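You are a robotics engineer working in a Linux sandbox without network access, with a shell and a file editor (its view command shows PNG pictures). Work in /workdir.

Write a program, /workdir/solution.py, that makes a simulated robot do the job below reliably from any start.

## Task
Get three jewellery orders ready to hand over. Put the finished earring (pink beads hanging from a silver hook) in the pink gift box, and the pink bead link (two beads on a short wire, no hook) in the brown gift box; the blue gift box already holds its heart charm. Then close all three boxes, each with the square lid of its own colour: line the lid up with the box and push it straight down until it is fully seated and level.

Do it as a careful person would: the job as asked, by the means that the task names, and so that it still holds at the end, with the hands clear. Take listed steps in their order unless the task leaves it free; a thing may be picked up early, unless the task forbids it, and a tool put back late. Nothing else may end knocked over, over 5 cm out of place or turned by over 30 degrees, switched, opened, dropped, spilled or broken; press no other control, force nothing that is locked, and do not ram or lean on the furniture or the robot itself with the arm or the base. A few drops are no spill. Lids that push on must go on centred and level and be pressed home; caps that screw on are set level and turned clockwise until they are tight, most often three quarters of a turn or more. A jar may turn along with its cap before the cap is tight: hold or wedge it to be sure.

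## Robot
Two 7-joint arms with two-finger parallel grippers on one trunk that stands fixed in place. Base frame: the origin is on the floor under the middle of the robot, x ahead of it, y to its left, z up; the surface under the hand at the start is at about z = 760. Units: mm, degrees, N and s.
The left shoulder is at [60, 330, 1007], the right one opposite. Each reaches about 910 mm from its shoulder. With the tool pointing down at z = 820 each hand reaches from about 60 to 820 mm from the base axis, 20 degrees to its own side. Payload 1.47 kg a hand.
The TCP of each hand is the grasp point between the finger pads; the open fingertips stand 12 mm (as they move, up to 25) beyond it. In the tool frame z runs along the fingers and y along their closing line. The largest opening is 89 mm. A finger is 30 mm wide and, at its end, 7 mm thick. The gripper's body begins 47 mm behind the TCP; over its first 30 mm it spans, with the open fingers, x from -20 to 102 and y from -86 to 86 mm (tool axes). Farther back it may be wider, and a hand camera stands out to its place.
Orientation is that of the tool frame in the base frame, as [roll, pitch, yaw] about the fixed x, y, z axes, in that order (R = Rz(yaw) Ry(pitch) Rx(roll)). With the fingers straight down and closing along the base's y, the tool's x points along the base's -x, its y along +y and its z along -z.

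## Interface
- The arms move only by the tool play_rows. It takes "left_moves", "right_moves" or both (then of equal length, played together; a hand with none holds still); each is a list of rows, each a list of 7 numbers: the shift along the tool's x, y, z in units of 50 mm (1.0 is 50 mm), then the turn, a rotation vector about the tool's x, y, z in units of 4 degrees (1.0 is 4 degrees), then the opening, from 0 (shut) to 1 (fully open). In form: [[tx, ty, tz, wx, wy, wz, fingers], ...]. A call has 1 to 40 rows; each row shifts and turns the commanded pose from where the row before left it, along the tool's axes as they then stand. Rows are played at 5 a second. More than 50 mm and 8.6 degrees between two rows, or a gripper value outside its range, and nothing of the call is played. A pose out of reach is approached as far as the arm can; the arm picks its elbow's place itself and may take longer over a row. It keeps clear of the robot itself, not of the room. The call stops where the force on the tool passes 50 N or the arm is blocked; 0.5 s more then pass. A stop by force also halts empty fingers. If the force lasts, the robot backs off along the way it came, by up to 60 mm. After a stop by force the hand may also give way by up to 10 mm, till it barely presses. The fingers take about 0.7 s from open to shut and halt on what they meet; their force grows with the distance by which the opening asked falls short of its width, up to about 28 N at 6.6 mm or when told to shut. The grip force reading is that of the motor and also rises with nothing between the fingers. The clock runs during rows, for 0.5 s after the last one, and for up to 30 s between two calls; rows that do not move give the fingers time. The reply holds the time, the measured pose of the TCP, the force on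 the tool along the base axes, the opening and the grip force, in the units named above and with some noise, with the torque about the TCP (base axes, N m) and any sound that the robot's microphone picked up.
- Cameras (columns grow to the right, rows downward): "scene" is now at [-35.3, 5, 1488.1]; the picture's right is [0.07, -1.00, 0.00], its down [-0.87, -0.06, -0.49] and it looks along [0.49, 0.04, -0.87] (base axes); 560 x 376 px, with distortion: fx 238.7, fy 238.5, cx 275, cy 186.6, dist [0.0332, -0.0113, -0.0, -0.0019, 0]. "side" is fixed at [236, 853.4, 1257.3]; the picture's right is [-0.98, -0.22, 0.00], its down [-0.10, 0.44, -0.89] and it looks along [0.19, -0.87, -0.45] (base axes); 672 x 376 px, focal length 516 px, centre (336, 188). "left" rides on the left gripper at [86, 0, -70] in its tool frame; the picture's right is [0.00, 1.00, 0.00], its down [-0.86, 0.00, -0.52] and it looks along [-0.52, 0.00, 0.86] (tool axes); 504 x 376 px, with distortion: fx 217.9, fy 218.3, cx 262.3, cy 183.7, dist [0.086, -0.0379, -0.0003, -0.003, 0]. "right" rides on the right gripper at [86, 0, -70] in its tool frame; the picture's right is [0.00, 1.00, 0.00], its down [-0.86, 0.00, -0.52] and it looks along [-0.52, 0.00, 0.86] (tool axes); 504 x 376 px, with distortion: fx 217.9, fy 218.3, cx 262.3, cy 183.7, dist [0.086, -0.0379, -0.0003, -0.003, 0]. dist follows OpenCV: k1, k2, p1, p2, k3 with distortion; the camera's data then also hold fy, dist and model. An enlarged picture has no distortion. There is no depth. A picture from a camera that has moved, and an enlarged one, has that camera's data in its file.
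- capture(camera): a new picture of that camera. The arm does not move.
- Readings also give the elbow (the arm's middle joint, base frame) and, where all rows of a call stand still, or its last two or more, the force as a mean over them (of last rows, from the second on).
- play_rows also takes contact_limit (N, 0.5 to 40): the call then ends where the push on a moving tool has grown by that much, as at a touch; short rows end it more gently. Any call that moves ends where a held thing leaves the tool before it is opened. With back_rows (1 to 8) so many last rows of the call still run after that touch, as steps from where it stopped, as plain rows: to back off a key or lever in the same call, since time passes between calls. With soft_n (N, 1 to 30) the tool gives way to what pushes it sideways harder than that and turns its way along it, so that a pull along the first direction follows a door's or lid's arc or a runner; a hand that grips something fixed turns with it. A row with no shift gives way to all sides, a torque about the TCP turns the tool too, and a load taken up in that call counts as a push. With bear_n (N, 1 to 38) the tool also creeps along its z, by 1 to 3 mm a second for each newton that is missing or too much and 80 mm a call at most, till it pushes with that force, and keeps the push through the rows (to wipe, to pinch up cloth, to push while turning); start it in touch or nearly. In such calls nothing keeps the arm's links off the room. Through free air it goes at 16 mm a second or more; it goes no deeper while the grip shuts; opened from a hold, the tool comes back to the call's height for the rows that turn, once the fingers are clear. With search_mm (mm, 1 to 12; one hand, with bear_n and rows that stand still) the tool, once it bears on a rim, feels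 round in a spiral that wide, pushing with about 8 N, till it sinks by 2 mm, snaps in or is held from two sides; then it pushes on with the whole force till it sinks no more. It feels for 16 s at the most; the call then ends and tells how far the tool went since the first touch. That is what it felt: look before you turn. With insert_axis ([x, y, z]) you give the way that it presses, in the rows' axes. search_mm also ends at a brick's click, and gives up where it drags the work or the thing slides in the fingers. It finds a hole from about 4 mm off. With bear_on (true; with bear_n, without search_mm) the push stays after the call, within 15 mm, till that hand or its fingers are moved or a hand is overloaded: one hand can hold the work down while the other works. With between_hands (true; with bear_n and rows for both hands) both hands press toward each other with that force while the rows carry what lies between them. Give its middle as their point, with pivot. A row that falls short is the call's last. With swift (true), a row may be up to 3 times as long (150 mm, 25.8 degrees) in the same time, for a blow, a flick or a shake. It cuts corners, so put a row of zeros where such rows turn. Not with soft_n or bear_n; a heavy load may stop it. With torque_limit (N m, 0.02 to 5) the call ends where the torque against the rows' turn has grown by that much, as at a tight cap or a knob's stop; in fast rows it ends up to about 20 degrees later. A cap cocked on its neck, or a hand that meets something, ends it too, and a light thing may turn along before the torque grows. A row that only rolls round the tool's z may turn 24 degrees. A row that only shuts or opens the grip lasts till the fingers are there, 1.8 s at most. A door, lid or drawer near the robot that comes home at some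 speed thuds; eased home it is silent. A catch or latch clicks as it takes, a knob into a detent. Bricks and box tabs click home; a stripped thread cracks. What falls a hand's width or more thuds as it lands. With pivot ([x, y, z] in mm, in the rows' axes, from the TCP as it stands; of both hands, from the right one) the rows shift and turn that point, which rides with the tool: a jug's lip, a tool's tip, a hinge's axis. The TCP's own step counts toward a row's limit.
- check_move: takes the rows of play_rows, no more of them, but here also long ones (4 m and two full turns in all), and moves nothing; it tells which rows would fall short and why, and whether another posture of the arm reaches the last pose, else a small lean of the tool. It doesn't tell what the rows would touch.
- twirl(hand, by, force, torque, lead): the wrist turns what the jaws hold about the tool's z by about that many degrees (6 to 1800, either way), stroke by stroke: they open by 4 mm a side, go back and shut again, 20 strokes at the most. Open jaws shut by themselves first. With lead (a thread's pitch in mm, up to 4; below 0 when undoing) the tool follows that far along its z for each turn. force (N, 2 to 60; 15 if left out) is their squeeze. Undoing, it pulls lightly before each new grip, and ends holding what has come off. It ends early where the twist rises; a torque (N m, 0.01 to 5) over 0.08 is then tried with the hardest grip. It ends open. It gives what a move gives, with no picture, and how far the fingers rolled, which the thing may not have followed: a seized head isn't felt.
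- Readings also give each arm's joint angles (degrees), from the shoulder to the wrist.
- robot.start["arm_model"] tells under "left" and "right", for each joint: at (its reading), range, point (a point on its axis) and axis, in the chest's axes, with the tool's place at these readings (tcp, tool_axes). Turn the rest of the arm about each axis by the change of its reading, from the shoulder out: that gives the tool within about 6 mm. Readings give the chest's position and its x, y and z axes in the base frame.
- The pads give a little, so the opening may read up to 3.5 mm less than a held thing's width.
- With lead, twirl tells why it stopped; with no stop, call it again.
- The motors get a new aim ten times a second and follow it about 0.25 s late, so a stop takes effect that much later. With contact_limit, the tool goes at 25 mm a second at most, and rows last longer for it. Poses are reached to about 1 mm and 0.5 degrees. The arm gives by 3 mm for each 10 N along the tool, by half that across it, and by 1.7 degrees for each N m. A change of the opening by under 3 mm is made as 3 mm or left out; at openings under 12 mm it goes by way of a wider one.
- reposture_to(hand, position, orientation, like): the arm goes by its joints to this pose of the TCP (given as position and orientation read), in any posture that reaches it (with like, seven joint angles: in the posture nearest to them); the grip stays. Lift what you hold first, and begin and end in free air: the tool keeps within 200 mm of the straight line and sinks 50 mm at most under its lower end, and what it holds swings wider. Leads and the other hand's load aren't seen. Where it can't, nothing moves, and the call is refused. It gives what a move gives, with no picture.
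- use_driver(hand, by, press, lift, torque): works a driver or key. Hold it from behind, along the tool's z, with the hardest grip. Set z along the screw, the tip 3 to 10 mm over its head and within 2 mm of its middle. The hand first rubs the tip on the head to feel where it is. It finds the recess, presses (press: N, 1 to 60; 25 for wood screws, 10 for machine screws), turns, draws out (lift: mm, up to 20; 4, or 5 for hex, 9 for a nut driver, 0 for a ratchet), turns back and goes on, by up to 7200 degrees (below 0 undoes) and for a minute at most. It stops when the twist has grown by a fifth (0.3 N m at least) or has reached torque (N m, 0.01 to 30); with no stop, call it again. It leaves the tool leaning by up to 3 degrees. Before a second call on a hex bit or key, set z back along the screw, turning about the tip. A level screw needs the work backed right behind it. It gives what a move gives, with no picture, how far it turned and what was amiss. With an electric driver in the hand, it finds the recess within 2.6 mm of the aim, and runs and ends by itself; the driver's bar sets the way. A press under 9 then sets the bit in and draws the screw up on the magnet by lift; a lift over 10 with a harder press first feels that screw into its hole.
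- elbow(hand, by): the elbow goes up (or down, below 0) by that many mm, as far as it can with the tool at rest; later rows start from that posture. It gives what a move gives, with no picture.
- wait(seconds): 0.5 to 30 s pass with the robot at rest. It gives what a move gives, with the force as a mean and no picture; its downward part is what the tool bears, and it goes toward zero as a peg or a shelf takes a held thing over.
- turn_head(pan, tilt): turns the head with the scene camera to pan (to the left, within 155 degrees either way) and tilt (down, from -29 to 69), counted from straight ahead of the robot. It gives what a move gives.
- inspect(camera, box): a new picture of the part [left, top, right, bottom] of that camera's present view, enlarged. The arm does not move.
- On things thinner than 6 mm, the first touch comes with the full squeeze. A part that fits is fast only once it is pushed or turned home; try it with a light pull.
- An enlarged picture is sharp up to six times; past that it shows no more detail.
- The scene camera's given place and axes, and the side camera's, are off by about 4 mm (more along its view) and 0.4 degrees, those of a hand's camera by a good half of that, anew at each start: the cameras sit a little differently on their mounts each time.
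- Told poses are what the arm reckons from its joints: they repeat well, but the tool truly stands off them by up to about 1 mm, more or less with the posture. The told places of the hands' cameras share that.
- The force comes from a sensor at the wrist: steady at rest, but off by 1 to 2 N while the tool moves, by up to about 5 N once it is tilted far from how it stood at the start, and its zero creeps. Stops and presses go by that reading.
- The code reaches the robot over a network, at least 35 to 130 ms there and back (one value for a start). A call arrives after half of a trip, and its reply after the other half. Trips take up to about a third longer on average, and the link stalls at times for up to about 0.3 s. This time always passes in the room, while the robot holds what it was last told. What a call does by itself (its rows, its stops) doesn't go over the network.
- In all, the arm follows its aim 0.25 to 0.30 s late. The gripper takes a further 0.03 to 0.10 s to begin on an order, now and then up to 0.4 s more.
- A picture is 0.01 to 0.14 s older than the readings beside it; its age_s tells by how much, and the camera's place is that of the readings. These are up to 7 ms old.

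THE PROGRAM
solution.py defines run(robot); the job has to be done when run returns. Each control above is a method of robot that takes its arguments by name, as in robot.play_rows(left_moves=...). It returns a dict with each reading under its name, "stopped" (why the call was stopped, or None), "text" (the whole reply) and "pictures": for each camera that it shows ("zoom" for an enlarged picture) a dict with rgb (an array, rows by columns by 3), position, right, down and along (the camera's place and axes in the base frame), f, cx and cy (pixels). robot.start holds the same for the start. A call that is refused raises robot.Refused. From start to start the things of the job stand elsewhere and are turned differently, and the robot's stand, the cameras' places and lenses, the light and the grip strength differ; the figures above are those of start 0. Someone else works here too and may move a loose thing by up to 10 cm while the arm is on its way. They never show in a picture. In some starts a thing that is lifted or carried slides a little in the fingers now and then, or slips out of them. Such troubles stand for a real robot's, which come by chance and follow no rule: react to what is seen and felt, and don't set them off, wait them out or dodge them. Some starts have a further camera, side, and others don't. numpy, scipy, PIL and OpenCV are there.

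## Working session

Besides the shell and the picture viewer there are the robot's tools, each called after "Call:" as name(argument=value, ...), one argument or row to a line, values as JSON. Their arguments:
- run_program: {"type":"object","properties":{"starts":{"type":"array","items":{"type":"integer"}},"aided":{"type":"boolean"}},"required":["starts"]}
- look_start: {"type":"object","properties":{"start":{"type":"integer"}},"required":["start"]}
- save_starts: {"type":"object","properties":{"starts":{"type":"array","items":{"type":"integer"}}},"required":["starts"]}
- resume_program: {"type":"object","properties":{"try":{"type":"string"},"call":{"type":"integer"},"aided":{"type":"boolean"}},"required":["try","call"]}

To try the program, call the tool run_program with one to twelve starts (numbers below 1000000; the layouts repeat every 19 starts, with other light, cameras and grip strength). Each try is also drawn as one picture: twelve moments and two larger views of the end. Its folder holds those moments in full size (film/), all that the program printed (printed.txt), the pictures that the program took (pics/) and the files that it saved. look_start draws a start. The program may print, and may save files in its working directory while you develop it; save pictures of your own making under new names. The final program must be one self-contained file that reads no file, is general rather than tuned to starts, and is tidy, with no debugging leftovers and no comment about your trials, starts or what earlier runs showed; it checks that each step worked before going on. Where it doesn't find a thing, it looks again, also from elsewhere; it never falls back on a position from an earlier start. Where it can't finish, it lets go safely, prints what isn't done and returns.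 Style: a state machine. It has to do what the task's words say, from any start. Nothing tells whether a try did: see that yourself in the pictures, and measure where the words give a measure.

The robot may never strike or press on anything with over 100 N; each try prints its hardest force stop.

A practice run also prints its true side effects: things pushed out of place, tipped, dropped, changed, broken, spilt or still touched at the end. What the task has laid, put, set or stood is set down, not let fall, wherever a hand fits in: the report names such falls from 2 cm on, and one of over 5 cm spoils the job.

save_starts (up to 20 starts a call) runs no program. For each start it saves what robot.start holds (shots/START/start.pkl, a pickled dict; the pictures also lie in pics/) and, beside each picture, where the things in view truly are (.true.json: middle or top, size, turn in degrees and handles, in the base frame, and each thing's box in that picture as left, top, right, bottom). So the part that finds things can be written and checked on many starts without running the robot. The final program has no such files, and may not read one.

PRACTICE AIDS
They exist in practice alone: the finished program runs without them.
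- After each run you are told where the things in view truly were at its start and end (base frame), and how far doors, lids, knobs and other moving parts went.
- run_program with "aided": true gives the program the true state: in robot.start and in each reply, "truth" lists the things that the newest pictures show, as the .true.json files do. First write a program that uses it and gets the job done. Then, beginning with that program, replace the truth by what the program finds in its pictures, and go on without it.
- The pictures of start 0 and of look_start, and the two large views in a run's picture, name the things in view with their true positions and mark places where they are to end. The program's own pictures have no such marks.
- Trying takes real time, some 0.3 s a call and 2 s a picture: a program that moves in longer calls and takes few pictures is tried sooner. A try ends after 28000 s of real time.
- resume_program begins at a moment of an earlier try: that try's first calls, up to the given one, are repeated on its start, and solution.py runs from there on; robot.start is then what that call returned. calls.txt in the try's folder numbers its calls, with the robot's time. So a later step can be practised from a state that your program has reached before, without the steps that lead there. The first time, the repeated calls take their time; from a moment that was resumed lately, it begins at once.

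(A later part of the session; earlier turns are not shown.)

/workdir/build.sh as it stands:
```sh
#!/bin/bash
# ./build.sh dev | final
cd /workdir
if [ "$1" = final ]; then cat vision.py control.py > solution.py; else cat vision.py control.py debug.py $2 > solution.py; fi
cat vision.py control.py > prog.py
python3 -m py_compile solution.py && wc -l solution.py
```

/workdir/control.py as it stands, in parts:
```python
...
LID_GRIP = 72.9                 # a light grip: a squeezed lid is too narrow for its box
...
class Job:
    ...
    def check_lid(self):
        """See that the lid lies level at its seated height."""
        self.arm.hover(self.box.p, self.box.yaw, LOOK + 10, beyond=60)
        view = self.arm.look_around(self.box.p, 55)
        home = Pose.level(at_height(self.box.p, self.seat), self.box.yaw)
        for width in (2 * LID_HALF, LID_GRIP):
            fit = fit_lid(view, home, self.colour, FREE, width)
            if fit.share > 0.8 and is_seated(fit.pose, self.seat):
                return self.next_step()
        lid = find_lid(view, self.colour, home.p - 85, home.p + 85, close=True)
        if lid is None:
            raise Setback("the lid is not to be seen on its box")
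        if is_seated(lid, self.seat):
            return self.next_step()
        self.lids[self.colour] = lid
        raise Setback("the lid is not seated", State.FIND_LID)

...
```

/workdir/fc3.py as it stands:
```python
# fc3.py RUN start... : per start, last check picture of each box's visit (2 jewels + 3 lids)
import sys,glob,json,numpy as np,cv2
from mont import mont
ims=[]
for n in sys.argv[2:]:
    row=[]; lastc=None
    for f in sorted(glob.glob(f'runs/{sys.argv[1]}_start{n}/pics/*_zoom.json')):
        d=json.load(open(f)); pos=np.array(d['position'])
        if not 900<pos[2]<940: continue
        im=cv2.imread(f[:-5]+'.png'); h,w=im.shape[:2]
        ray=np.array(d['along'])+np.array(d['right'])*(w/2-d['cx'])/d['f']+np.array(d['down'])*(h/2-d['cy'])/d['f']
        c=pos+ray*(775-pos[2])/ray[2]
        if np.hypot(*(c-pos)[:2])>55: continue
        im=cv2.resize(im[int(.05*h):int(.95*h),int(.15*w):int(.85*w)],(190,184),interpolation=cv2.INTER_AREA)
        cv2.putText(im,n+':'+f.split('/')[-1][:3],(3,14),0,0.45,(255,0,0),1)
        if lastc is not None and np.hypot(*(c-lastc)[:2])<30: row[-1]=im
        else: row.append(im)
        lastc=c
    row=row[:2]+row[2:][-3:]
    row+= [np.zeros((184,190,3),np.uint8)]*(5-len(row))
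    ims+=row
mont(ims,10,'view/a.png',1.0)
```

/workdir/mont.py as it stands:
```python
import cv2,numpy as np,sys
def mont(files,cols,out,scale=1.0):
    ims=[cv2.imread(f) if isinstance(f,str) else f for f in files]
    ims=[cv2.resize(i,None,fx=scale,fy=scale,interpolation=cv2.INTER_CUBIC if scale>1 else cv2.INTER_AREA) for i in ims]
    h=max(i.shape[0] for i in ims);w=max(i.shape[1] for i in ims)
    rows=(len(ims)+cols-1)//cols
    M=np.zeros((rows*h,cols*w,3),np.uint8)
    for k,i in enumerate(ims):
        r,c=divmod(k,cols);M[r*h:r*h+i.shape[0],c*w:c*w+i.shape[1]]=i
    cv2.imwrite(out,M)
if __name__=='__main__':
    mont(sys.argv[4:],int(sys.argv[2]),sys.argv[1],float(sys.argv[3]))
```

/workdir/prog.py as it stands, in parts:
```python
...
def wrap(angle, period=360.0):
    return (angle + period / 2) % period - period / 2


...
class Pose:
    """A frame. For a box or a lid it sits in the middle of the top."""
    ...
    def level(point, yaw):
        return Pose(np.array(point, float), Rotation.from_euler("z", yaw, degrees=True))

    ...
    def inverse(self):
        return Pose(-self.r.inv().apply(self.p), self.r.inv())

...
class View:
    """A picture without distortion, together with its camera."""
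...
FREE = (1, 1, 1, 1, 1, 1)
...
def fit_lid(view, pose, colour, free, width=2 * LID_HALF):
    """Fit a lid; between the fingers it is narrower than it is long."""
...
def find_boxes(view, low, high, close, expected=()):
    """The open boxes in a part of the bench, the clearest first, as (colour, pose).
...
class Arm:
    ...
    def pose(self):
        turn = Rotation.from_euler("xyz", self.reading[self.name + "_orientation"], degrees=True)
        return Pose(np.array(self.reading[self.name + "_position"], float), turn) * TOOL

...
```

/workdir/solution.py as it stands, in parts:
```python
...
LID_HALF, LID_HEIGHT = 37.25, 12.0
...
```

View /workdir/view/a.png

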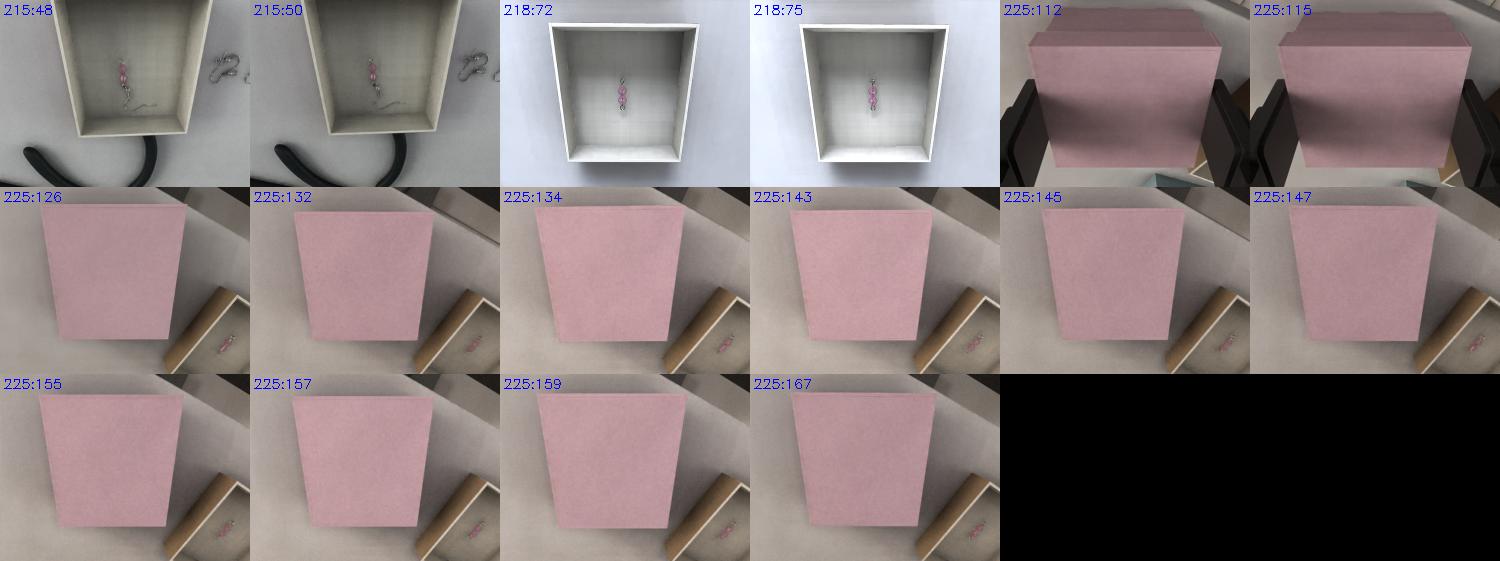

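```bash
cd /workdir && cat > t55.py <<'E'
import json,glob,numpy as np,cv2
from prog import *
def load(f):
    d=json.load(open(f[:-4]+'.json')); d['rgb']=cv2.imread(f)[...,::-1]; return d
R='runs/062_start225/pics/'
g=View(load(R+'000_left.png')).grey; g2=View(load(R+'000_right.png')).grey
for k in (126,132,134,143,145,147,155,157,159,167):
    d=load(R+f'{k:03d}_zoom.png'); v=View(d,None,g2)
    home=Pose.level([255,57,787.5],113)
    best=[]
    for w in (74.5,72.9):
        # closing line is the picture's right
        yaw=np.degrees(np.arctan2(d['right'][1],d['right'][0]))-90
        h=Pose.level(home.p,yaw+wrap(113-yaw,90))
        fit=fit_lid(v,h,'pink',FREE,w); best.append('w%.1f z %.2f tilt %.2f %s sh %.2f'%(w,fit.pose.p[2],fit.pose.tilt,(h.inverse()*fit.pose).r.as_euler('xyz',degrees=True).round(2),fit.share))
    print(k,np.round(d['position'],1),' | '.join(best))
for k in range(90,112):
    f=R+f'{k:03d}_zoom.png'
    if glob.glob(f):
        d=load(f); v=View(d,None,g2); p=np.array([255,57,786.])
        print(k,np.round(d['position'],1),[(c,b.p.round(2)) for c,b in find_boxes(v,p-70,p+70,True,[Pose.level(p,113)])][:1])
E
python3 t55.py
```

```text
126 [230.3  49.4 914.1] w74.5 z 782.99 tilt 1.78 [ 0.14 -1.77  0.28] sh 0.93 | w72.9 z 784.68 tilt 1.83 [0.06 1.83 0.3 ] sh 0.89
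132 [230.2  48.2 921.4] w74.5 z 786.51 tilt 1.49 [-0.39 -1.44  0.21] sh 0.96 | w72.9 z 788.38 tilt 2.01 [-0.68  1.9   0.17] sh 0.91
134 [230.6  51.  908.6] w74.5 z 786.71 tilt 1.21 [ 0.21 -1.19  0.35] sh 0.98 | w72.9 z 788.36 tilt 1.92 [0.1  1.92 0.41] sh 0.88
143 [231.7  48.2 916.2] w74.5 z 786.43 tilt 1.30 [ 0.79 -1.03  0.52] sh 0.98 | w72.9 z 788.32 tilt 1.89 [-0.05  1.89  0.6 ] sh 0.91
145 [232.   48.2 919.5] w74.5 z 786.50 tilt 1.48 [ 0.21 -1.47  0.5 ] sh 0.99 | w72.9 z 788.31 tilt 1.86 [-0.07  1.86  0.52] sh 0.93
147 [233.1  47.4 907.7] w74.5 z 786.50 tilt 1.24 [ 0.1  -1.24  0.39] sh 0.98 | w72.9 z 788.15 tilt 1.81 [-0.16  1.8   0.38] sh 0.90
155 [233.3  47.9 915.7] w74.5 z 786.51 tilt 1.36 [ 0.13 -1.35  0.23] sh 0.96 | w72.9 z 788.24 tilt 1.94 [-0.05  1.94  0.27] sh 0.89
157 [233.1  47.7 919.8] w74.5 z 786.70 tilt 1.47 [-0.03 -1.47  0.26] sh 0.98 | w72.9 z 788.48 tilt 1.94 [-0.15  1.93  0.29] sh 0.92
159 [232.9  46.8 908.2] w74.5 z 786.24 tilt 1.43 [ 0.09 -1.43  0.26] sh 0.98 | w72.9 z 787.91 tilt 1.83 [0.08 1.83 0.28] sh 0.88
167 [234.2  46.6 915. ] w74.5 z 786.15 tilt 1.30 [ 0.33 -1.26  0.21] sh 0.97 | w72.9 z 787.89 tilt 1.93 [-0.03  1.93  0.27] sh 0.89
90 [ 346.3 -184.5  893. ] []
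100 [211.4  39.4 888.8] []
103 [211.2  41.7 888.9] []
```

```bash
cd /workdir && sed -i 's/for w in (74.5,72.9)/for w in (73.7,)/' t55.py && python3 t55.py | head -10 | cut -c1-110 && python3 - <<'E'
s=open('control.py').read()
old='''        """See that the lid lies level at its seated height."""
'''
new='''        """See that the lid lies level at its seated height; the grip may have narrowed it."""
'''
assert old in s; s=s.replace(old,new)
old='        for width in (2 * LID_HALF, LID_GRIP):\n'
assert old in s; s=s.replace(old,'        for width in np.linspace(2 * LID_HALF, LID_GRIP, 3):\n')
open('control.py','w').write(s)
E
./build.sh final && awk 'length>100' solution.py | wc -l && cp solution.py final_063.py && diff final_061.py final_063.py
```

```text
126 [230.3  49.4 914.1] w73.7 z 783.83 tilt 0.09 [0.08 0.03 0.34] sh 0.99
132 [230.2  48.2 921.4] w73.7 z 787.51 tilt 0.50 [-0.45  0.22  0.34] sh 1.00
134 [230.6  51.  908.6] w73.7 z 787.59 tilt 0.35 [0.1  0.34 0.43] sh 0.99
143 [231.7  48.2 916.2] w73.7 z 787.43 tilt 0.23 [-0.07  0.22  0.56] sh 0.99
145 [232.   48.2 919.5] w73.7 z 787.43 tilt 0.20 [0.   0.2  0.52] sh 1.00
147 [233.1  47.4 907.7] w73.7 z 787.36 tilt 0.22 [-0.06  0.21  0.47] sh 1.00
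155 [233.3  47.9 915.7] w73.7 z 787.41 tilt 0.24 [-0.05  0.24  0.31] sh 1.00
157 [233.1  47.7 919.8] w73.7 z 787.62 tilt 0.26 [-0.1   0.24  0.32] sh 1.00
159 [232.9  46.8 908.2] w73.7 z 787.13 tilt 0.23 [0.06 0.22 0.29] sh 1.00
167 [234.2  46.6 915. ] w73.7 z 787.07 tilt 0.21 [-0.    0.21  0.31] sh 0.99
1420 solution.py
0
1361c1361
<         """See that the lid lies level at its seated height."""
---
>         """See that the lid lies level at its seated height; the grip may have narrowed it."""
1365c1365
<         for width in (2 * LID_HALF, LID_GRIP):
---
>         for width in np.linspace(2 * LID_HALF, LID_GRIP, 3):
```

Call:
run_program(
  starts=[227,228,229,230,231,232,233,234,235,236,237,238],
)

```text
start 227: the program ran to its end; ended at 216 s after 173 calls; force stops 0; side effects: none; picture: runs/063_start227/film.png
truly, at the start (base frame, mm): gift box middle [380.0, 30.0, 773.0], turned 17.0 degrees; bead earring middle [392.0, -335.0, 761.0], turned 92.0 degrees; gift box middle [514.0, -72.0, 773.0], turned 26.0 degrees; gift box lid middle [340.0, -74.0, 766.0], turned 7.0 degrees; gift box lid middle [522.0, -343.0, 766.0], turned 162.0 degrees; gift box lid middle [492.0, 309.0, 766.0], turned 16.0 degrees; gift box middle [480.0, 60.0, 773.0], turned -90.0 degrees; heart charm middle [489.0, 60.0, 762.0], turned -90.0 degrees; bead drop middle [408.0, -332.0, 763.0], turned to -60.6 degrees (shut -125.0, open 125.0); sorting dish middle [650.0, -250.0, 772.0], turned -90.0 degrees; round-nose pliers handle middle [582.0, -105.0, 766.0], turned to -0.0 degrees (shut 0.0, open 15.0); round-nose pliers middle [607.0, -102.0, 766.0], turned -90.0 degrees; steel bangle middle [700.0, -335.0, 762.0], turned -90.0 degrees; brass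 bangle middle [670.0, -420.0, 762.0], turned -90.0 degrees; sorting dish middle [630.0, 330.0, 772.0], turned -90.0 degrees; sponge middle [630.0, -530.0, 776.0]
truly, at the end (base frame, mm): gift box middle [381.0, 30.0, 773.0], turned 17.0 degrees; gift box middle [514.0, -71.0, 773.0], turned 26.0 degrees; gift box lid middle [514.0, -71.0, 781.0], turned -64.0 degrees; gift box lid middle [380.0, 30.0, 781.0], turned -72.0 degrees; gift box lid middle [481.0, 60.0, 781.0], turned -90.0 degrees; gift box middle [480.0, 60.0, 773.0], turned -90.0 degrees; kitchen scale tare button middle [574.0, 565.0, 779.0], slid to -0.0 (shut 0.0, open 2.0); sponge middle [630.0, -530.0, 776.0]
truly, parts that move: bead drop turns from -125 (shut) to 125 (open) degrees: -60.6 at the start, -68.6 to 1.7 on the way, -31.1 at the end; round-nose pliers handle turns from 0 (shut) to 15 (open) degrees: -0 at the start, -0 to -0 on the way, -0 at the end; kitchen scale tare button slides from 0 (shut) to 2 (open) mm: -0 at the start, -0 to -0 on the way, -0 at the end; flat-nose pliers handle turns from 0 (shut) to 24 (open) degrees: -0 at the start, -0 to -0 on the way, -0 at the end
blue: the lid caught on the rim
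Both pieces are packed and all three boxes are closed.

start 228: the program ran to its end; ended at 230 s after 167 calls; force stops 0; side effects: none; picture: runs/063_start228/film.png
truly, at the start (base frame, mm): gift box middle [344.0, -22.0, 773.0], turned -69.0 degrees; gift box middle [488.0, -68.0, 773.0], turned 152.0 degrees; gift box lid middle [429.0, -323.0, 766.0], turned 111.0 degrees; gift box lid middle [345.0, -160.0, 766.0], turned 160.0 degrees; gift box lid middle [360.0, 162.0, 766.0], turned 70.0 degrees; gift box middle [480.0, 160.0, 773.0], turned -90.0 degrees; heart charm middle [489.0, 160.0, 762.0], turned -90.0 degrees; round-nose pliers handle middle [582.0, -5.0, 766.0], turned to -0.0 degrees (shut 0.0, open 15.0); round-nose pliers middle [607.0, -2.0, 766.0], turned -90.0 degrees
truly, at the end (base frame, mm): gift box middle [345.0, -21.0, 773.0], turned -69.0 degrees; gift box middle [490.0, -67.0, 773.0], turned 152.0 degrees; gift box lid middle [489.0, -67.0, 781.0], turned 151.0 degrees; gift box lid middle [345.0, -21.0, 781.0], turned -159.0 degrees; gift box lid middle [482.0, 159.0, 781.0], turned -90.0 degrees; gift box middle [481.0, 160.0, 773.0], turned -90.0 degrees; kitchen scale tare button middle [574.0, 665.0, 779.0], slid to -0.0 (shut 0.0, open 2.0); sponge middle [630.0, -430.0, 776.0]; sorting dish middle [630.0, 430.0, 772.0], turned -90.0 degrees; water jug middle [680.0, -575.0, 832.0], turned -70.0 degrees
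truly, parts that move: round-nose pliers handle turns from 0 (shut) to 15 (open) degrees: -0 at the start, -0 to -0 on the way, -0 at the end; kitchen scale tare button slides from 0 (shut) to 2 (open) mm: -0 at the start, -0 to -0 on the way, -0 at the end; bead drop turns from -125 (shut) to 125 (open) degrees: -60.6 at the start, -72.3 to 15.8 on the way, -34.8 at the end; cleaner time key slides from 0 (shut) to 2 (open) mm: -0 at the start, -0 to -0 on the way, -0 at the end; cleaner start key slides from 0 (shut) to 2 (open) mm: -0 at the start, -0 to -0 on the way, -0 at the end; flat-nose pliers handle turns from 0 (shut) to 24 (open) degrees: -0 at the start, -0 to -0 on the way, -0 at the end
Both pieces are packed and all three boxes are closed.

start 229: the program ran to its end; ended at 230 s after 168 calls; force stops 0; side effects: none; picture: runs/063_start229/film.png
truly, at the start (base frame, mm): gift box middle [379.0, 83.0, 773.0], turned -172.0 degrees; gift box middle [491.0, -14.0, 773.0], turned -89.0 degrees; gift box lid middle [498.0, -112.0, 766.0], turned 118.0 degrees; gift box lid middle [364.0, -8.0, 766.0], turned 87.0 degrees; gift box lid middle [420.0, 494.0, 766.0], turned 90.0 degrees; gift box middle [480.0, 160.0, 773.0], turned -90.0 degrees; heart charm middle [489.0, 160.0, 762.0], turned -90.0 degrees; round-nose pliers handle middle [582.0, -5.0, 766.0], turned to -0.0 degrees (shut 0.0, open 15.0); round-nose pliers middle [607.0, -1.0, 766.0], turned -90.0 degrees; sorting dish middle [630.0, 430.0, 772.0], turned -90.0 degrees; sorting dish middle [650.0, -150.0, 772.0], turned -90.0 degrees
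truly, at the end (base frame, mm): gift box middle [382.0, 82.0, 773.0], turned -172.0 degrees; gift box middle [491.0, -15.0, 773.0], turned -88.0 degrees; gift box lid middle [491.0, -15.0, 781.0], turned -178.0 degrees; gift box lid middle [382.0, 81.0, 781.0], turned 99.0 degrees; gift box lid middle [481.0, 159.0, 781.0], turned 0.0 degrees; gift box middle [481.0, 159.0, 773.0], turned -90.0 degrees; kitchen scale tare button middle [574.0, 665.0, 779.0], slid to -0.0 (shut 0.0, open 2.0); sponge middle [630.0, -430.0, 776.0]; sorting dish middle [630.0, 430.0, 772.0], turned -90.0 degrees; water jug middle [680.0, -575.0, 832.0], turned -70.0 degrees
truly, parts that move: round-nose pliers handle turns from 0 (shut) to 15 (open) degrees: -0 at the start, -0 to -0 on the way, -0 at the end; kitchen scale tare button slides from 0 (shut) to 2 (open) mm: -0 at the start, -0 to -0 on the way, -0 at the end; bead drop turns from -125 (shut) to 125 (open) degrees: -60.6 at the start, -66.9 to -13 on the way, -32.9 at the end; flat-nose pliers handle turns from 0 (shut) to 24 (open) degrees: -0 at the start, -0 to -0 on the way, -0 at the end; hook eye turns from 0 (shut) to 70 (open) degrees: -0 at the start, -0 to -0 on the way, -0 at the end
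Both pieces are packed and all three boxes are closed.

start 230: the program ran to its end; ended at 239 s after 174 calls; force stops 0; side effects: none; picture: runs/063_start230/film.png
truly, at the start (base frame, mm): gift box middle [484.0, -137.0, 773.0], turned -130.0 degrees; gift box middle [387.0, 25.0, 773.0], turned -110.0 degrees; gift box lid middle [369.0, -221.0, 766.0], turned 11.0 degrees; gift box lid middle [473.0, -403.0, 766.0], turned -29.0 degrees; gift box lid middle [400.0, 371.0, 766.0], turned 8.0 degrees; gift box middle [480.0, 60.0, 773.0], turned -90.0 degrees; kitchen scale tare button middle [574.0, 565.0, 779.0], slid to -0.0 (shut 0.0, open 2.0); kitchen scale middle [660.0, 620.0, 769.0], turned -90.0 degrees; round-nose pliers handle middle [582.0, -105.0, 766.0], turned to -0.0 degrees (shut 0.0, open 15.0); round-nose pliers middle [607.0, -102.0, 766.0], turned -90.0 degrees; sorting dish middle [650.0, -250.0, 772.0], turned -90.0 degrees; sorting dish middle [710.0, 420.0, 772.0], turned -90.0 degrees; heart charm middle [489.0, 60.0, 762.0], turned -90.0 degrees; sorting dish middle [630.0, 330.0, 772.0], turned -90.0 degrees; teardrop pendant mould middle [800.0, 530.0, 764.0], turned -90.0 degrees; steel bangle middle [700.0, -335.0, 762.0], turned -90.0 degrees
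truly, at the end (base frame, mm): gift box middle [485.0, -137.0, 773.0], turned -130.0 degrees; gift box middle [389.0, 26.0, 773.0], turned -109.0 degrees; gift box lid middle [388.0, 26.0, 781.0], turned 71.0 degrees; gift box lid middle [485.0, -136.0, 781.0], turned 140.0 degrees; gift box lid middle [481.0, 59.0, 781.0], turned -90.0 degrees; gift box middle [480.0, 59.0, 773.0], turned -90.0 degrees; kitchen scale tare button middle [574.0, 565.0, 779.0], slid to -0.0 (shut 0.0, open 2.0); sponge middle [630.0, -530.0, 776.0]
truly, parts that move: kitchen scale tare button slides from 0 (shut) to 2 (open) mm: -0 at the start, -0 to -0 on the way, -0 at the end; round-nose pliers handle turns from 0 (shut) to 15 (open) degrees: -0 at the start, -0 to -0 on the way, -0 at the end; bead drop turns from -125 (shut) to 125 (open) degrees: -60.6 at the start, -60.6 to 47.7 on the way, -35.6 at the end; flat-nose pliers handle turns from 0 (shut) to 24 (open) degrees: -0 at the start, -0 to -0 on the way, -0 at the end; hook eye turns from 0 (shut) to 70 (open) degrees: -0 at the start, -0 to -0 on the way, -0 at the end; hook eye turns from 0 (shut) to 70 (open) degrees: -0 at the start, -0 to -0 on the way, -0 at the end; hook eye turns from 0 (shut) to 70 (open) degrees: -0 at the start, -0 to -0 on the way, -0 at the end
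blue: the lid caught on the rim
Both pieces are packed and all three boxes are closed.

start 231: the program ran to its end; ended at 224 s after 163 calls; force stops 0; side effects: none; picture: runs/063_start231/film.png
truly, at the start (base frame, mm): bead link middle [613.0, 21.0, 763.0], turned -15.0 degrees; gift box middle [449.0, -136.0, 773.0], turned 149.0 degrees; bead earring middle [526.0, -240.0, 761.0], turned 7.0 degrees; gift box middle [475.0, 103.0, 773.0], turned -79.0 degrees; gift box lid middle [583.0, -110.0, 766.0], turned 144.0 degrees; gift box lid middle [448.0, -347.0, 766.0], turned -82.0 degrees; gift box lid middle [601.0, 492.0, 766.0], turned -147.0 degrees; gift box middle [580.0, 160.0, 773.0], turned -90.0 degrees; bead drop middle [531.0, -256.0, 763.0], turned to -60.6 degrees (shut -125.0, open 125.0); sponge middle [730.0, -430.0, 776.0]; brass bangle middle [770.0, -320.0, 762.0], turned -90.0 degrees; sorting dish middle [750.0, -150.0, 772.0], turned -90.0 degrees; steel bangle middle [800.0, -235.0, 762.0], turned -90.0 degrees; heart charm middle [589.0, 160.0, 762.0], turned -90.0 degrees; water jug middle [780.0, -575.0, 832.0], turned -70.0 degrees; round-nose pliers handle middle [682.0, -5.0, 766.0], turned to -0.0 degrees (shut 0.0, open 15.0)
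truly, at the end (base frame, mm): gift box middle [449.0, -136.0, 773.0], turned 149.0 degrees; gift box middle [474.0, 104.0, 773.0], turned -79.0 degrees; gift box lid middle [474.0, 104.0, 781.0], turned -169.0 degrees; gift box lid middle [449.0, -136.0, 781.0], turned -31.0 degrees; gift box lid middle [580.0, 159.0, 781.0], turned 90.0 degrees; gift box middle [580.0, 159.0, 773.0], turned -90.0 degrees
truly, parts that move: bead drop turns from -125 (shut) to 125 (open) degrees: -60.6 at the start, -60.6 to -14.9 on the way, -40.7 at the end; round-nose pliers handle turns from 0 (shut) to 15 (open) degrees: -0 at the start, -0 to -0 on the way, -0 at the end; top drawer unit drawer slides from 0 (shut) to 455 (open) mm: 0 at the start, 0 to 0 on the way, 0 at the end; flat-nose pliers handle turns from 0 (shut) to 24 (open) degrees: -0 at the start, -0 to -0 on the way, -0 at the end; kitchen scale tare button slides from 0 (shut) to 2 (open) mm: -0 at the start, -0 to -0 on the way, -0 at the end
Both pieces are packed and all three boxes are closed.

start 232: the program ran to its end; ended at 244 s after 184 calls; force stops 1, the hardest at 50 N; side effects: none; picture: runs/063_start232/film.png
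truly, at the start (base frame, mm): bead link middle [523.0, 31.0, 763.0], turned -62.0 degrees; gift box middle [469.0, -85.0, 773.0], turned 144.0 degrees; gift box middle [564.0, -234.0, 773.0], turned -78.0 degrees; gift box lid middle [565.0, -336.0, 766.0], turned -6.0 degrees; gift box lid middle [572.0, -111.0, 766.0], turned -82.0 degrees; gift box lid middle [601.0, 485.0, 766.0], turned 33.0 degrees; gift box middle [530.0, 110.0, 773.0], turned -90.0 degrees; bead drop middle [438.0, -340.0, 763.0], turned to -60.6 degrees (shut -125.0, open 125.0); heart charm middle [539.0, 110.0, 762.0], turned -90.0 degrees; round-nose pliers handle middle [632.0, -55.0, 766.0], turned to -0.0 degrees (shut 0.0, open 15.0); sorting dish middle [700.0, -200.0, 772.0], turned -90.0 degrees; sponge middle [680.0, -480.0, 776.0]; brass bangle middle [720.0, -370.0, 762.0], turned -90.0 degrees; round-nose pliers middle [657.0, -52.0, 766.0], turned -90.0 degrees; steel bangle middle [750.0, -285.0, 762.0], turned -90.0 degrees
truly, at the end (base frame, mm): gift box middle [469.0, -85.0, 773.0], turned 144.0 degrees; gift box middle [564.0, -233.0, 773.0], turned -78.0 degrees; gift box lid middle [564.0, -233.0, 781.0], turned 12.0 degrees; gift box lid middle [469.0, -85.0, 781.0], turned 55.0 degrees; gift box lid middle [531.0, 109.0, 781.0], turned -180.0 degrees; gift box middle [530.0, 108.0, 773.0], turned -90.0 degrees; kitchen scale tare button middle [624.0, 615.0, 779.0], slid to -0.0 (shut 0.0, open 2.0)
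truly, parts that move: bead drop turns from -125 (shut) to 125 (open) degrees: -60.6 at the start, -67.5 to 4.2 on the way, -25.3 at the end; round-nose pliers handle turns from 0 (shut) to 15 (open) degrees: -0 at the start, -0 to -0 on the way, -0 at the end; kitchen scale tare button slides from 0 (shut) to 2 (open) mm: -0 at the start, -0 to -0 on the way, -0 at the end; top drawer unit drawer slides from 0 (shut) to 455 (open) mm: 0 at the start, 0 to 0 on the way, 0 at the end; flat-nose pliers handle turns from 0 (shut) to 24 (open) degrees: -0 at the start, -0 to -0 on the way, -0 at the end; cleaner time key slides from 0 (shut) to 2 (open) mm: -0 at the start, -0 to -0 on the way, -0 at the end
earring: the fingers did not close on the beads
Both pieces are packed and all three boxes are closed.

start 233: the program ran to its end; ended at 229 s after 165 calls; force stops 0; side effects: none; picture: runs/063_start233/film.png
truly, at the start (base frame, mm): bead link middle [527.0, 206.0, 763.0], turned 67.0 degrees; gift box middle [342.0, 95.0, 773.0], turned -124.0 degrees; gift box middle [458.0, -1.0, 773.0], turned 100.0 degrees; gift box lid middle [485.0, -352.0, 766.0], turned 143.0 degrees; gift box lid middle [337.0, -167.0, 766.0], turned 28.0 degrees; gift box lid middle [377.0, 266.0, 766.0], turned -5.0 degrees; gift box middle [480.0, 110.0, 773.0], turned -90.0 degrees; heart charm middle [489.0, 110.0, 762.0], turned -90.0 degrees; round-nose pliers handle middle [582.0, -55.0, 766.0], turned to -0.0 degrees (shut 0.0, open 15.0); sorting dish middle [650.0, -200.0, 772.0], turned -90.0 degrees; round-nose pliers middle [607.0, -52.0, 766.0], turned -90.0 degrees; sorting dish middle [630.0, 380.0, 772.0], turned -90.0 degrees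; steel bangle middle [700.0, -285.0, 762.0], turned -90.0 degrees; brass bangle middle [670.0, -370.0, 762.0], turned -90.0 degrees; sponge middle [630.0, -480.0, 776.0]
truly, at the end (base frame, mm): gift box middle [343.0, 95.0, 773.0], turned -124.0 degrees; gift box middle [459.0, -2.0, 773.0], turned 100.0 degrees; gift box lid middle [458.0, -2.0, 781.0], turned -80.0 degrees; gift box lid middle [343.0, 95.0, 781.0], turned 146.0 degrees; gift box lid middle [481.0, 110.0, 781.0], turned -90.0 degrees; gift box middle [482.0, 111.0, 773.0], turned -90.0 degrees; kitchen scale tare button middle [574.0, 615.0, 779.0], slid to -0.0 (shut 0.0, open 2.0); sponge middle [630.0, -480.0, 776.0]
truly, parts that move: round-nose pliers handle turns from 0 (shut) to 15 (open) degrees: -0 at the start, -0 to -0 on the way, -0 at the end; kitchen scale tare button slides from 0 (shut) to 2 (open) mm: -0 at the start, -0 to -0 on the way, -0 at the end; cleaner lid turns from 0 (shut) to 100 (open) degrees: -0 at the start, -0 to -0 on the way, -0 at the end; bead drop turns from -125 (shut) to 125 (open) degrees: -60.6 at the start, -68.1 to -18.5 on the way, -48.7 at the end; flat-nose pliers handle turns from 0 (shut) to 24 (open) degrees: -0 at the start, -0 to -0 on the way, -0 at the end
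Both pieces are packed and all three boxes are closed.

start 234: the program ran to its end; ended at 238 s after 177 calls; force stops 0; side effects: none; picture: runs/063_start234/film.png
truly, at the start (base frame, mm): gift box middle [374.0, 157.0, 773.0], turned 135.0 degrees; gift box middle [676.0, 6.0, 773.0], turned -82.0 degrees; gift box lid middle [512.0, -77.0, 766.0], turned -122.0 degrees; gift box lid middle [341.0, -187.0, 766.0], turned 71.0 degrees; gift box lid middle [510.0, 314.0, 766.0], turned -26.0 degrees; gift box middle [480.0, 110.0, 773.0], turned -90.0 degrees; round-nose pliers handle middle [582.0, -55.0, 766.0], turned to -0.0 degrees (shut 0.0, open 15.0); round-nose pliers middle [607.0, -52.0, 766.0], turned -90.0 degrees; heart charm middle [489.0, 110.0, 762.0], turned -90.0 degrees; sorting dish middle [650.0, -200.0, 772.0], turned -90.0 degrees; bead drop middle [468.0, -404.0, 763.0], turned to -60.6 degrees (shut -125.0, open 125.0); steel bangle middle [700.0, -285.0, 762.0], turned -90.0 degrees; sorting dish middle [630.0, 380.0, 772.0], turned -90.0 degrees; brass bangle middle [670.0, -370.0, 762.0], turned -90.0 degrees
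truly, at the end (base frame, mm): gift box middle [375.0, 158.0, 773.0], turned 134.0 degrees; gift box middle [678.0, 6.0, 773.0], turned -82.0 degrees; gift box lid middle [678.0, 6.0, 781.0], turned 98.0 degrees; gift box lid middle [375.0, 158.0, 781.0], turned 134.0 degrees; gift box lid middle [481.0, 109.0, 781.0], turned 180.0 degrees; gift box middle [480.0, 109.0, 773.0], turned -90.0 degrees; kitchen scale tare button middle [574.0, 615.0, 779.0], slid to -0.0 (shut 0.0, open 2.0); sponge middle [630.0, -480.0, 776.0]
truly, parts that move: round-nose pliers handle turns from 0 (shut) to 15 (open) degrees: -0 at the start, -0 to -0 on the way, -0 at the end; bead drop turns from -125 (shut) to 125 (open) degrees: -60.6 at the start, -67.7 to -15.5 on the way, -25.6 at the end; kitchen scale tare button slides from 0 (shut) to 2 (open) mm: -0 at the start, -0 to -0 on the way, -0 at the end; cleaner time key slides from 0 (shut) to 2 (open) mm: -0 at the start, -0 to -0 on the way, -0 at the end; flat-nose pliers handle turns from 0 (shut) to 24 (open) degrees: -0 at the start, -0 to -0 on the way, -0 at the end; hook eye turns from 0 (shut) to 70 (open) degrees: -0 at the start, -0 to -0 on the way, -0 at the end; hook eye turns from 0 (shut) to 70 (open) degrees: -0 at the start, -0 to -0 on the way, -0 at the end; hook eye turns from 0 (shut) to 70 (open) degrees: -0 at the start, -0 to -0 on the way, -0 at the end
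blue: the lid caught on the rim
Both pieces are packed and all three boxes are closed.

start 235: the program ran to its end; ended at 256 s after 183 calls; force stops 0; side effects: none; picture: runs/063_start235/film.png
truly, at the start (base frame, mm): bead link middle [591.0, -3.0, 763.0], turned 20.0 degrees; gift box middle [433.0, -281.0, 773.0], turned 170.0 degrees; gift box middle [578.0, -257.0, 773.0], turned -131.0 degrees; gift box lid middle [504.0, -387.0, 766.0], turned 135.0 degrees; gift box lid middle [540.0, -138.0, 766.0], turned -66.0 degrees; gift box lid middle [560.0, 251.0, 766.0], turned 34.0 degrees; gift box middle [530.0, 110.0, 773.0], turned -90.0 degrees; heart charm middle [539.0, 110.0, 762.0], turned -90.0 degrees; round-nose pliers handle middle [632.0, -55.0, 766.0], turned to -0.0 degrees (shut 0.0, open 15.0); round-nose pliers middle [657.0, -52.0, 766.0], turned -90.0 degrees; sponge middle [680.0, -480.0, 776.0]; water jug middle [730.0, -625.0, 832.0], turned -70.0 degrees; brass bangle middle [720.0, -370.0, 762.0], turned -90.0 degrees; sorting dish middle [700.0, -200.0, 772.0], turned -90.0 degrees; flat-nose pliers handle middle [834.0, 25.0, 764.0], turned to -0.0 degrees (shut 0.0, open 24.0); flat-nose pliers middle [839.0, -14.0, 765.0], turned -90.0 degrees
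truly, at the end (base frame, mm): bead link middle [435.0, -282.0, 765.0], turned -9.0 degrees; gift box middle [435.0, -282.0, 773.0], turned 171.0 degrees; gift box middle [578.0, -255.0, 773.0], turned -130.0 degrees; gift box lid middle [578.0, -254.0, 781.0], turned 140.0 degrees; gift box lid middle [435.0, -281.0, 781.0], turned -99.0 degrees; gift box lid middle [531.0, 109.0, 781.0], turned 90.0 degrees; gift box middle [531.0, 109.0, 773.0], turned -90.0 degrees
truly, parts that move: round-nose pliers handle turns from 0 (shut) to 15 (open) degrees: -0 at the start, -0 to -0 on the way, -0 at the end; flat-nose pliers handle turns from 0 (shut) to 24 (open) degrees: -0 at the start, -0 to -0 on the way, -0 at the end; kitchen scale tare button slides from 0 (shut) to 2 (open) mm: -0 at the start, -0 to -0 on the way, -0 at the end; bead drop turns from -125 (shut) to 125 (open) degrees: -43.9 at the start, -44 to -10.5 on the way, -42.4 at the end; cleaner time key slides from 0 (shut) to 2 (open) mm: -0 at the start, -0 to -0 on the way, -0 at the end; cleaner start key slides from 0 (shut) to 2 (open) mm: -0 at the start, -0 to -0 on the way, -0 at the end; cleaner lid turns from 0 (shut) to 100 (open) degrees: -0 at the start, -0 to -0 on the way, -0 at the end
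Both pieces are packed and all three boxes are closed.

start 236: the program ran to its end; ended at 238 s after 176 calls; force stops 0; side effects: none; picture: runs/063_start236/film.png
truly, at the start (base frame, mm): gift box middle [514.0, -100.0, 773.0], turned -87.0 degrees; gift box middle [611.0, -122.0, 773.0], turned -20.0 degrees; gift box lid middle [575.0, -401.0, 766.0], turned 58.0 degrees; gift box lid middle [542.0, -269.0, 766.0], turned -177.0 degrees; gift box lid middle [505.0, 181.0, 766.0], turned 118.0 degrees; gift box middle [580.0, 60.0, 773.0], turned -90.0 degrees; heart charm middle [589.0, 60.0, 762.0], turned -90.0 degrees; sorting dish middle [750.0, -250.0, 772.0], turned -90.0 degrees; round-nose pliers handle middle [682.0, -105.0, 766.0], turned to -0.0 degrees (shut 0.0, open 15.0)
truly, at the end (base frame, mm): gift box middle [514.0, -100.0, 773.0], turned -87.0 degrees; gift box middle [611.0, -123.0, 773.0], turned -20.0 degrees; gift box lid middle [611.0, -122.0, 781.0], turned 70.0 degrees; gift box lid middle [513.0, -99.0, 781.0], turned -87.0 degrees; gift box lid middle [580.0, 59.0, 781.0], turned 90.0 degrees; gift box middle [580.0, 60.0, 773.0], turned -90.0 degrees
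truly, parts that move: round-nose pliers handle turns from 0 (shut) to 15 (open) degrees: -0 at the start, -0 to -0 on the way, -0 at the end; bead drop turns from -125 (shut) to 125 (open) degrees: -60.6 at the start, -60.6 to -0.5 on the way, -44 at the end; cleaner time key slides from 0 (shut) to 2 (open) mm: -0 at the start, -0 to -0 on the way, -0 at the end; cleaner start key slides from 0 (shut) to 2 (open) mm: -0 at the start, -0 to -0 on the way, -0 at the end; top drawer unit drawer slides from 0 (shut) to 455 (open) mm: 0 at the start, 0 to 0 on the way, 0 at the end; cleaner lid turns from 0 (shut) to 100 (open) degrees: -0 at the start, -0 to -0 on the way, -0 at the end; flat-nose pliers handle turns from 0 (shut) to 24 (open) degrees: -0 at the start, -0 to -0 on the way, -0 at the end; kitchen scale tare button slides from 0 (shut) to 2 (open) mm: -0 at the start, -0 to -0 on the way, -0 at the end
brown: the lid caught on the rim
Both pieces are packed and all three boxes are closed.

start 237: the program ran to its end; ended at 239 s after 169 calls; force stops 0; side effects: none; picture: runs/063_start237/film.png
truly, at the start (base frame, mm): gift box middle [483.0, -109.0, 773.0], turned 165.0 degrees; gift box middle [475.0, 80.0, 773.0], turned -61.0 degrees; gift box lid middle [634.0, -26.0, 766.0], turned -11.0 degrees; gift box lid middle [472.0, -212.0, 766.0], turned -105.0 degrees; gift box lid middle [613.0, 420.0, 766.0], turned 3.0 degrees; gift box middle [580.0, 110.0, 773.0], turned -90.0 degrees; round-nose pliers handle middle [682.0, -55.0, 766.0], turned to -0.0 degrees (shut 0.0, open 15.0); round-nose pliers middle [707.0, -52.0, 766.0], turned -90.0 degrees; heart charm middle [589.0, 110.0, 762.0], turned -90.0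 degrees; sorting dish middle [750.0, -200.0, 772.0], turned -90.0 degrees
truly, at the end (base frame, mm): gift box middle [484.0, -107.0, 773.0], turned 165.0 degrees; gift box middle [475.0, 81.0, 773.0], turned -61.0 degrees; gift box lid middle [475.0, 80.0, 781.0], turned -62.0 degrees; gift box lid middle [484.0, -107.0, 781.0], turned -105.0 degrees; gift box lid middle [580.0, 110.0, 781.0], turned -90.0 degrees; gift box middle [580.0, 109.0, 773.0], turned -90.0 degrees
truly, parts that move: round-nose pliers handle turns from 0 (shut) to 15 (open) degrees: -0 at the start, -0 to -0 on the way, -0 at the end; cleaner time key slides from 0 (shut) to 2 (open) mm: -0 at the start, -0 to -0 on the way, -0 at the end; cleaner start key slides from 0 (shut) to 2 (open) mm: -0 at the start, -0 to -0 on the way, -0 at the end; top drawer unit drawer slides from 0 (shut) to 455 (open) mm: 0 at the start, 0 to 0 on the way, 0 at the end; bead drop turns from -125 (shut) to 125 (open) degrees: -60.6 at the start, -66.6 to -15.5 on the way, -44.6 at the end; flat-nose pliers handle turns from 0 (shut) to 24 (open) degrees: -0 at the start, -0 to -0 on the way, -0 at the end; kitchen scale tare button slides from 0 (shut) to 2 (open) mm: -0 at the start, -0 to -0 on the way, -0 at the end
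Both pieces are packed and all three boxes are closed.

start 238: the program ran to its end; ended at 254 s after 178 calls; force stops 0; side effects: none; picture: runs/063_start238/film.png
truly, at the start (base frame, mm): gift box middle [484.0, -112.0, 773.0], turned -79.0 degrees; gift box middle [376.0, 160.0, 773.0], turned -160.0 degrees; gift box lid middle [521.0, -258.0, 766.0], turned 85.0 degrees; gift box lid middle [446.0, 44.0, 766.0], turned -121.0 degrees; gift box lid middle [362.0, 341.0, 766.0], turned 118.0 degrees; gift box middle [480.0, 160.0, 773.0], turned -90.0 degrees; heart charm middle [489.0, 160.0, 762.0], turned -90.0 degrees; sorting dish middle [650.0, -150.0, 772.0], turned -90.0 degrees; round-nose pliers handle middle [582.0, -5.0, 766.0], turned to -0.0 degrees (shut 0.0, open 15.0); round-nose pliers middle [607.0, -2.0, 766.0], turned -90.0 degrees; brass bangle middle [670.0, -320.0, 762.0], turned -90.0 degrees; steel bangle middle [700.0, -235.0, 762.0], turned -90.0 degrees; sponge middle [630.0, -430.0, 776.0]; sorting dish middle [630.0, 430.0, 772.0], turned -90.0 degrees
truly, at the end (base frame, mm): gift box middle [485.0, -111.0, 773.0], turned -79.0 degrees; gift box middle [377.0, 164.0, 773.0], turned -160.0 degrees; gift box lid middle [378.0, 164.0, 781.0], turned 110.0 degrees; gift box lid middle [485.0, -111.0, 781.0], turned -169.0 degrees; gift box lid middle [480.0, 159.0, 781.0], turned 90.0 degrees; gift box middle [481.0, 159.0, 773.0], turned -90.0 degrees; kitchen scale tare button middle [574.0, 665.0, 779.0], slid to -0.0 (shut 0.0, open 2.0); sponge middle [630.0, -430.0, 776.0]; sorting dish middle [630.0, 430.0, 772.0], turned -90.0 degrees; water jug middle [680.0, -575.0, 832.0],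 turned -70.0 degrees
truly, parts that move: round-nose pliers handle turns from 0 (shut) to 15 (open) degrees: -0 at the start, -0 to -0 on the way, -0 at the end; kitchen scale tare button slides from 0 (shut) to 2 (open) mm: -0 at the start, -0 to -0 on the way, -0 at the end; bead drop turns from -125 (shut) to 125 (open) degrees: -60.6 at the start, -60.6 to 62.3 on the way, 60 at the end; cleaner time key slides from 0 (shut) to 2 (open) mm: -0 at the start, -0 to -0 on the way, -0 at the end; cleaner lid turns from 0 (shut) to 100 (open) degrees: -0 at the start, -0 to -0 on the way, -0 at the end; flat-nose pliers handle turns from 0 (shut) to 24 (open) degrees: -0 at the start, -0 to -0 on the way, -0 at the end; hook eye turns from 0 (shut) to 70 (open) degrees: -0 at the start, -0 to -0 on the way, -0 at the end; hook eye turns from 0 (shut) to 70 (open) degrees: -0 at the start, -0 to -0 on the way, -0 at the end
brown: the lid caught on the rim
Both pieces are packed and all three boxes are closed.
```

```bash
cd /workdir; sed -i 's/if not 900<pos\[2\]<940: continue/if not 900<pos[2]<928: continue/; s/\[:2\])>55: continue/[:2])>62: continue/; s/(190,184)/(150,145)/; s/np.zeros((184,190,3)/np.zeros((145,150,3)/' fc3.py; python3 fc3.py 063 227 228 229 230 231 232 233 234 235 236 237 238; cmp solution.py final_063.py && cmp solution.py runs/063_start238/solution.py && echo same; grep -nE "open\(|pickle|truth|dbg|start [0-9]|run [0-9]" solution.py; grep -n "print(" solution.py; cat runs/063_start*/printed.txt | sed 's/^[a-z]*: //' | sort | uniq -c
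```

```text
same
864:        print(f"{self.step}: {trouble}")
1413:            print(f"Not done: the {step} is not in its box." if step in ORDERS
1416:            print("Both pieces are packed and all three boxes are closed.")
     12 Both pieces are packed and all three boxes are closed.
      1 the fingers did not close on the beads
      5 the lid caught on the rim
```

View /workdir/view/a.png

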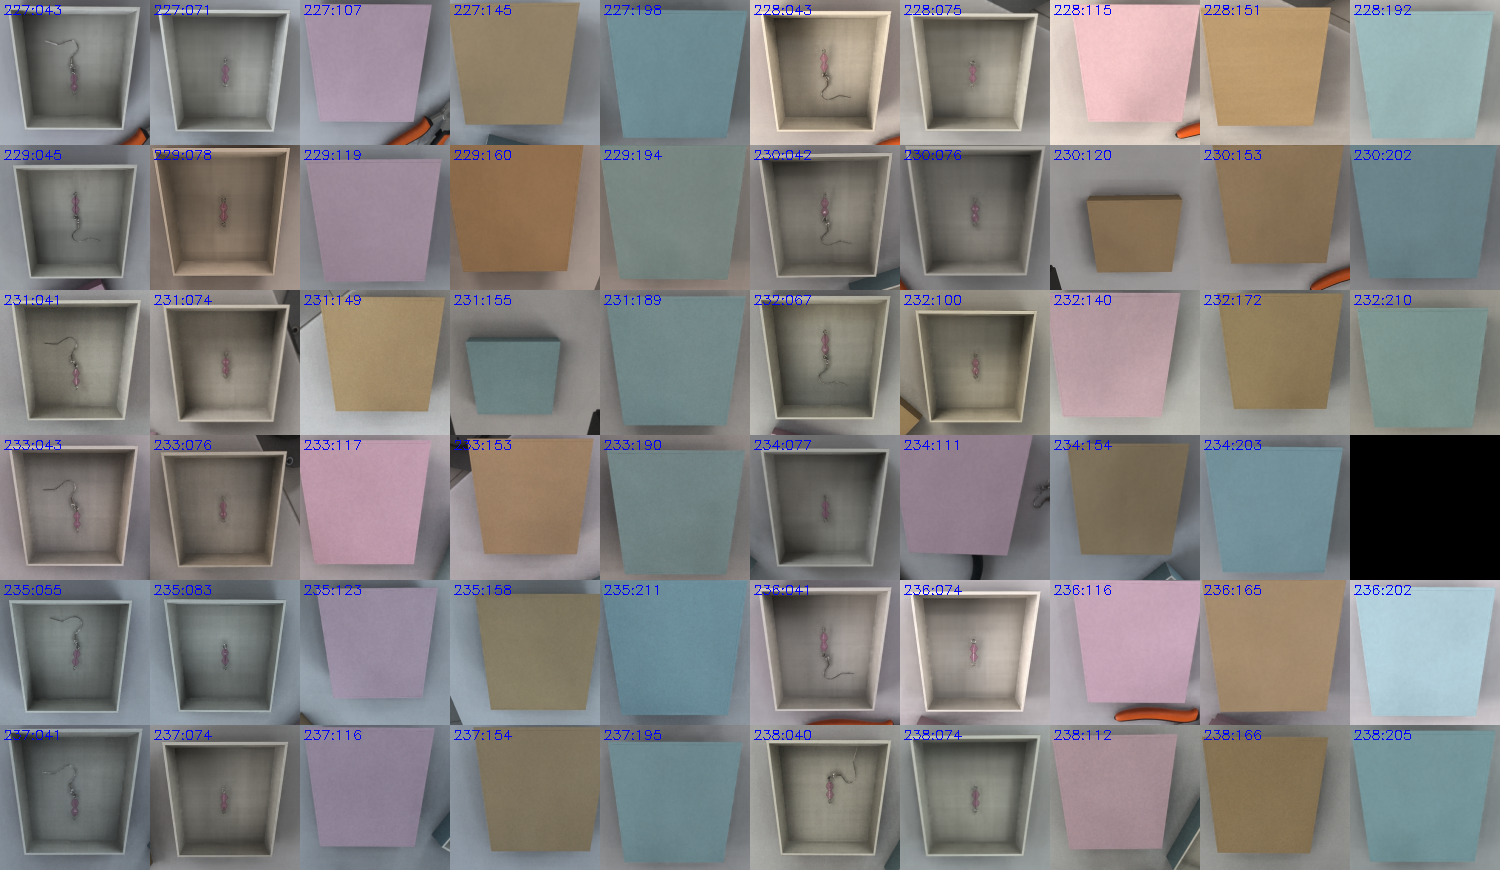

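```bash
cd /workdir && cmp solution.py final_063.py && echo same && wc -l solution.py && python3 -m py_compile solution.py && echo compiles && ls runs/063_start234/ && ls runs/063_start234/pics/*.png | sed 's#.*/##' | tr '\n' ' ' && echo && cat runs/063_start234/printed.txt && grep -nE "open\(|pickle|imwrite|\.save\(|truth" solution.py
```

```text
same
1420 solution.py
compiles
calls.txt
film
film.png
pics
printed.txt
solution.py
000_left.png 000_right.png 000_scene.png 000_side.png 006_zoom.png 007_zoom.png 008_zoom.png 009_zoom.png 010_zoom.png 011_zoom.png 014_zoom.png 015_zoom.png 017_zoom.png 030_zoom.png 032_zoom.png 042_zoom.png 044_zoom.png 051_zoom.png 052_zoom.png 055_zoom.png 065_zoom.png 067_zoom.png 075_zoom.png 077_zoom.png 080_zoom.png 082_zoom.png 092_zoom.png 094_zoom.png 097_zoom.png 099_zoom.png 111_zoom.png 114_zoom.png 120_zoom.png 122_zoom.png 131_zoom.png 133_zoom.png 140_zoom.png 142_zoom.png 154_zoom.png 159_zoom.png 162_zoom.png 171_zoom.png 173_zoom.png 178_zoom.png 180_zoom.png 184_zoom.png 186_zoom.png 190_zoom.png 192_zoom.png 203_zoom.png 
blue: the lid caught on the rim
Both pieces are packed and all three boxes are closed.
```

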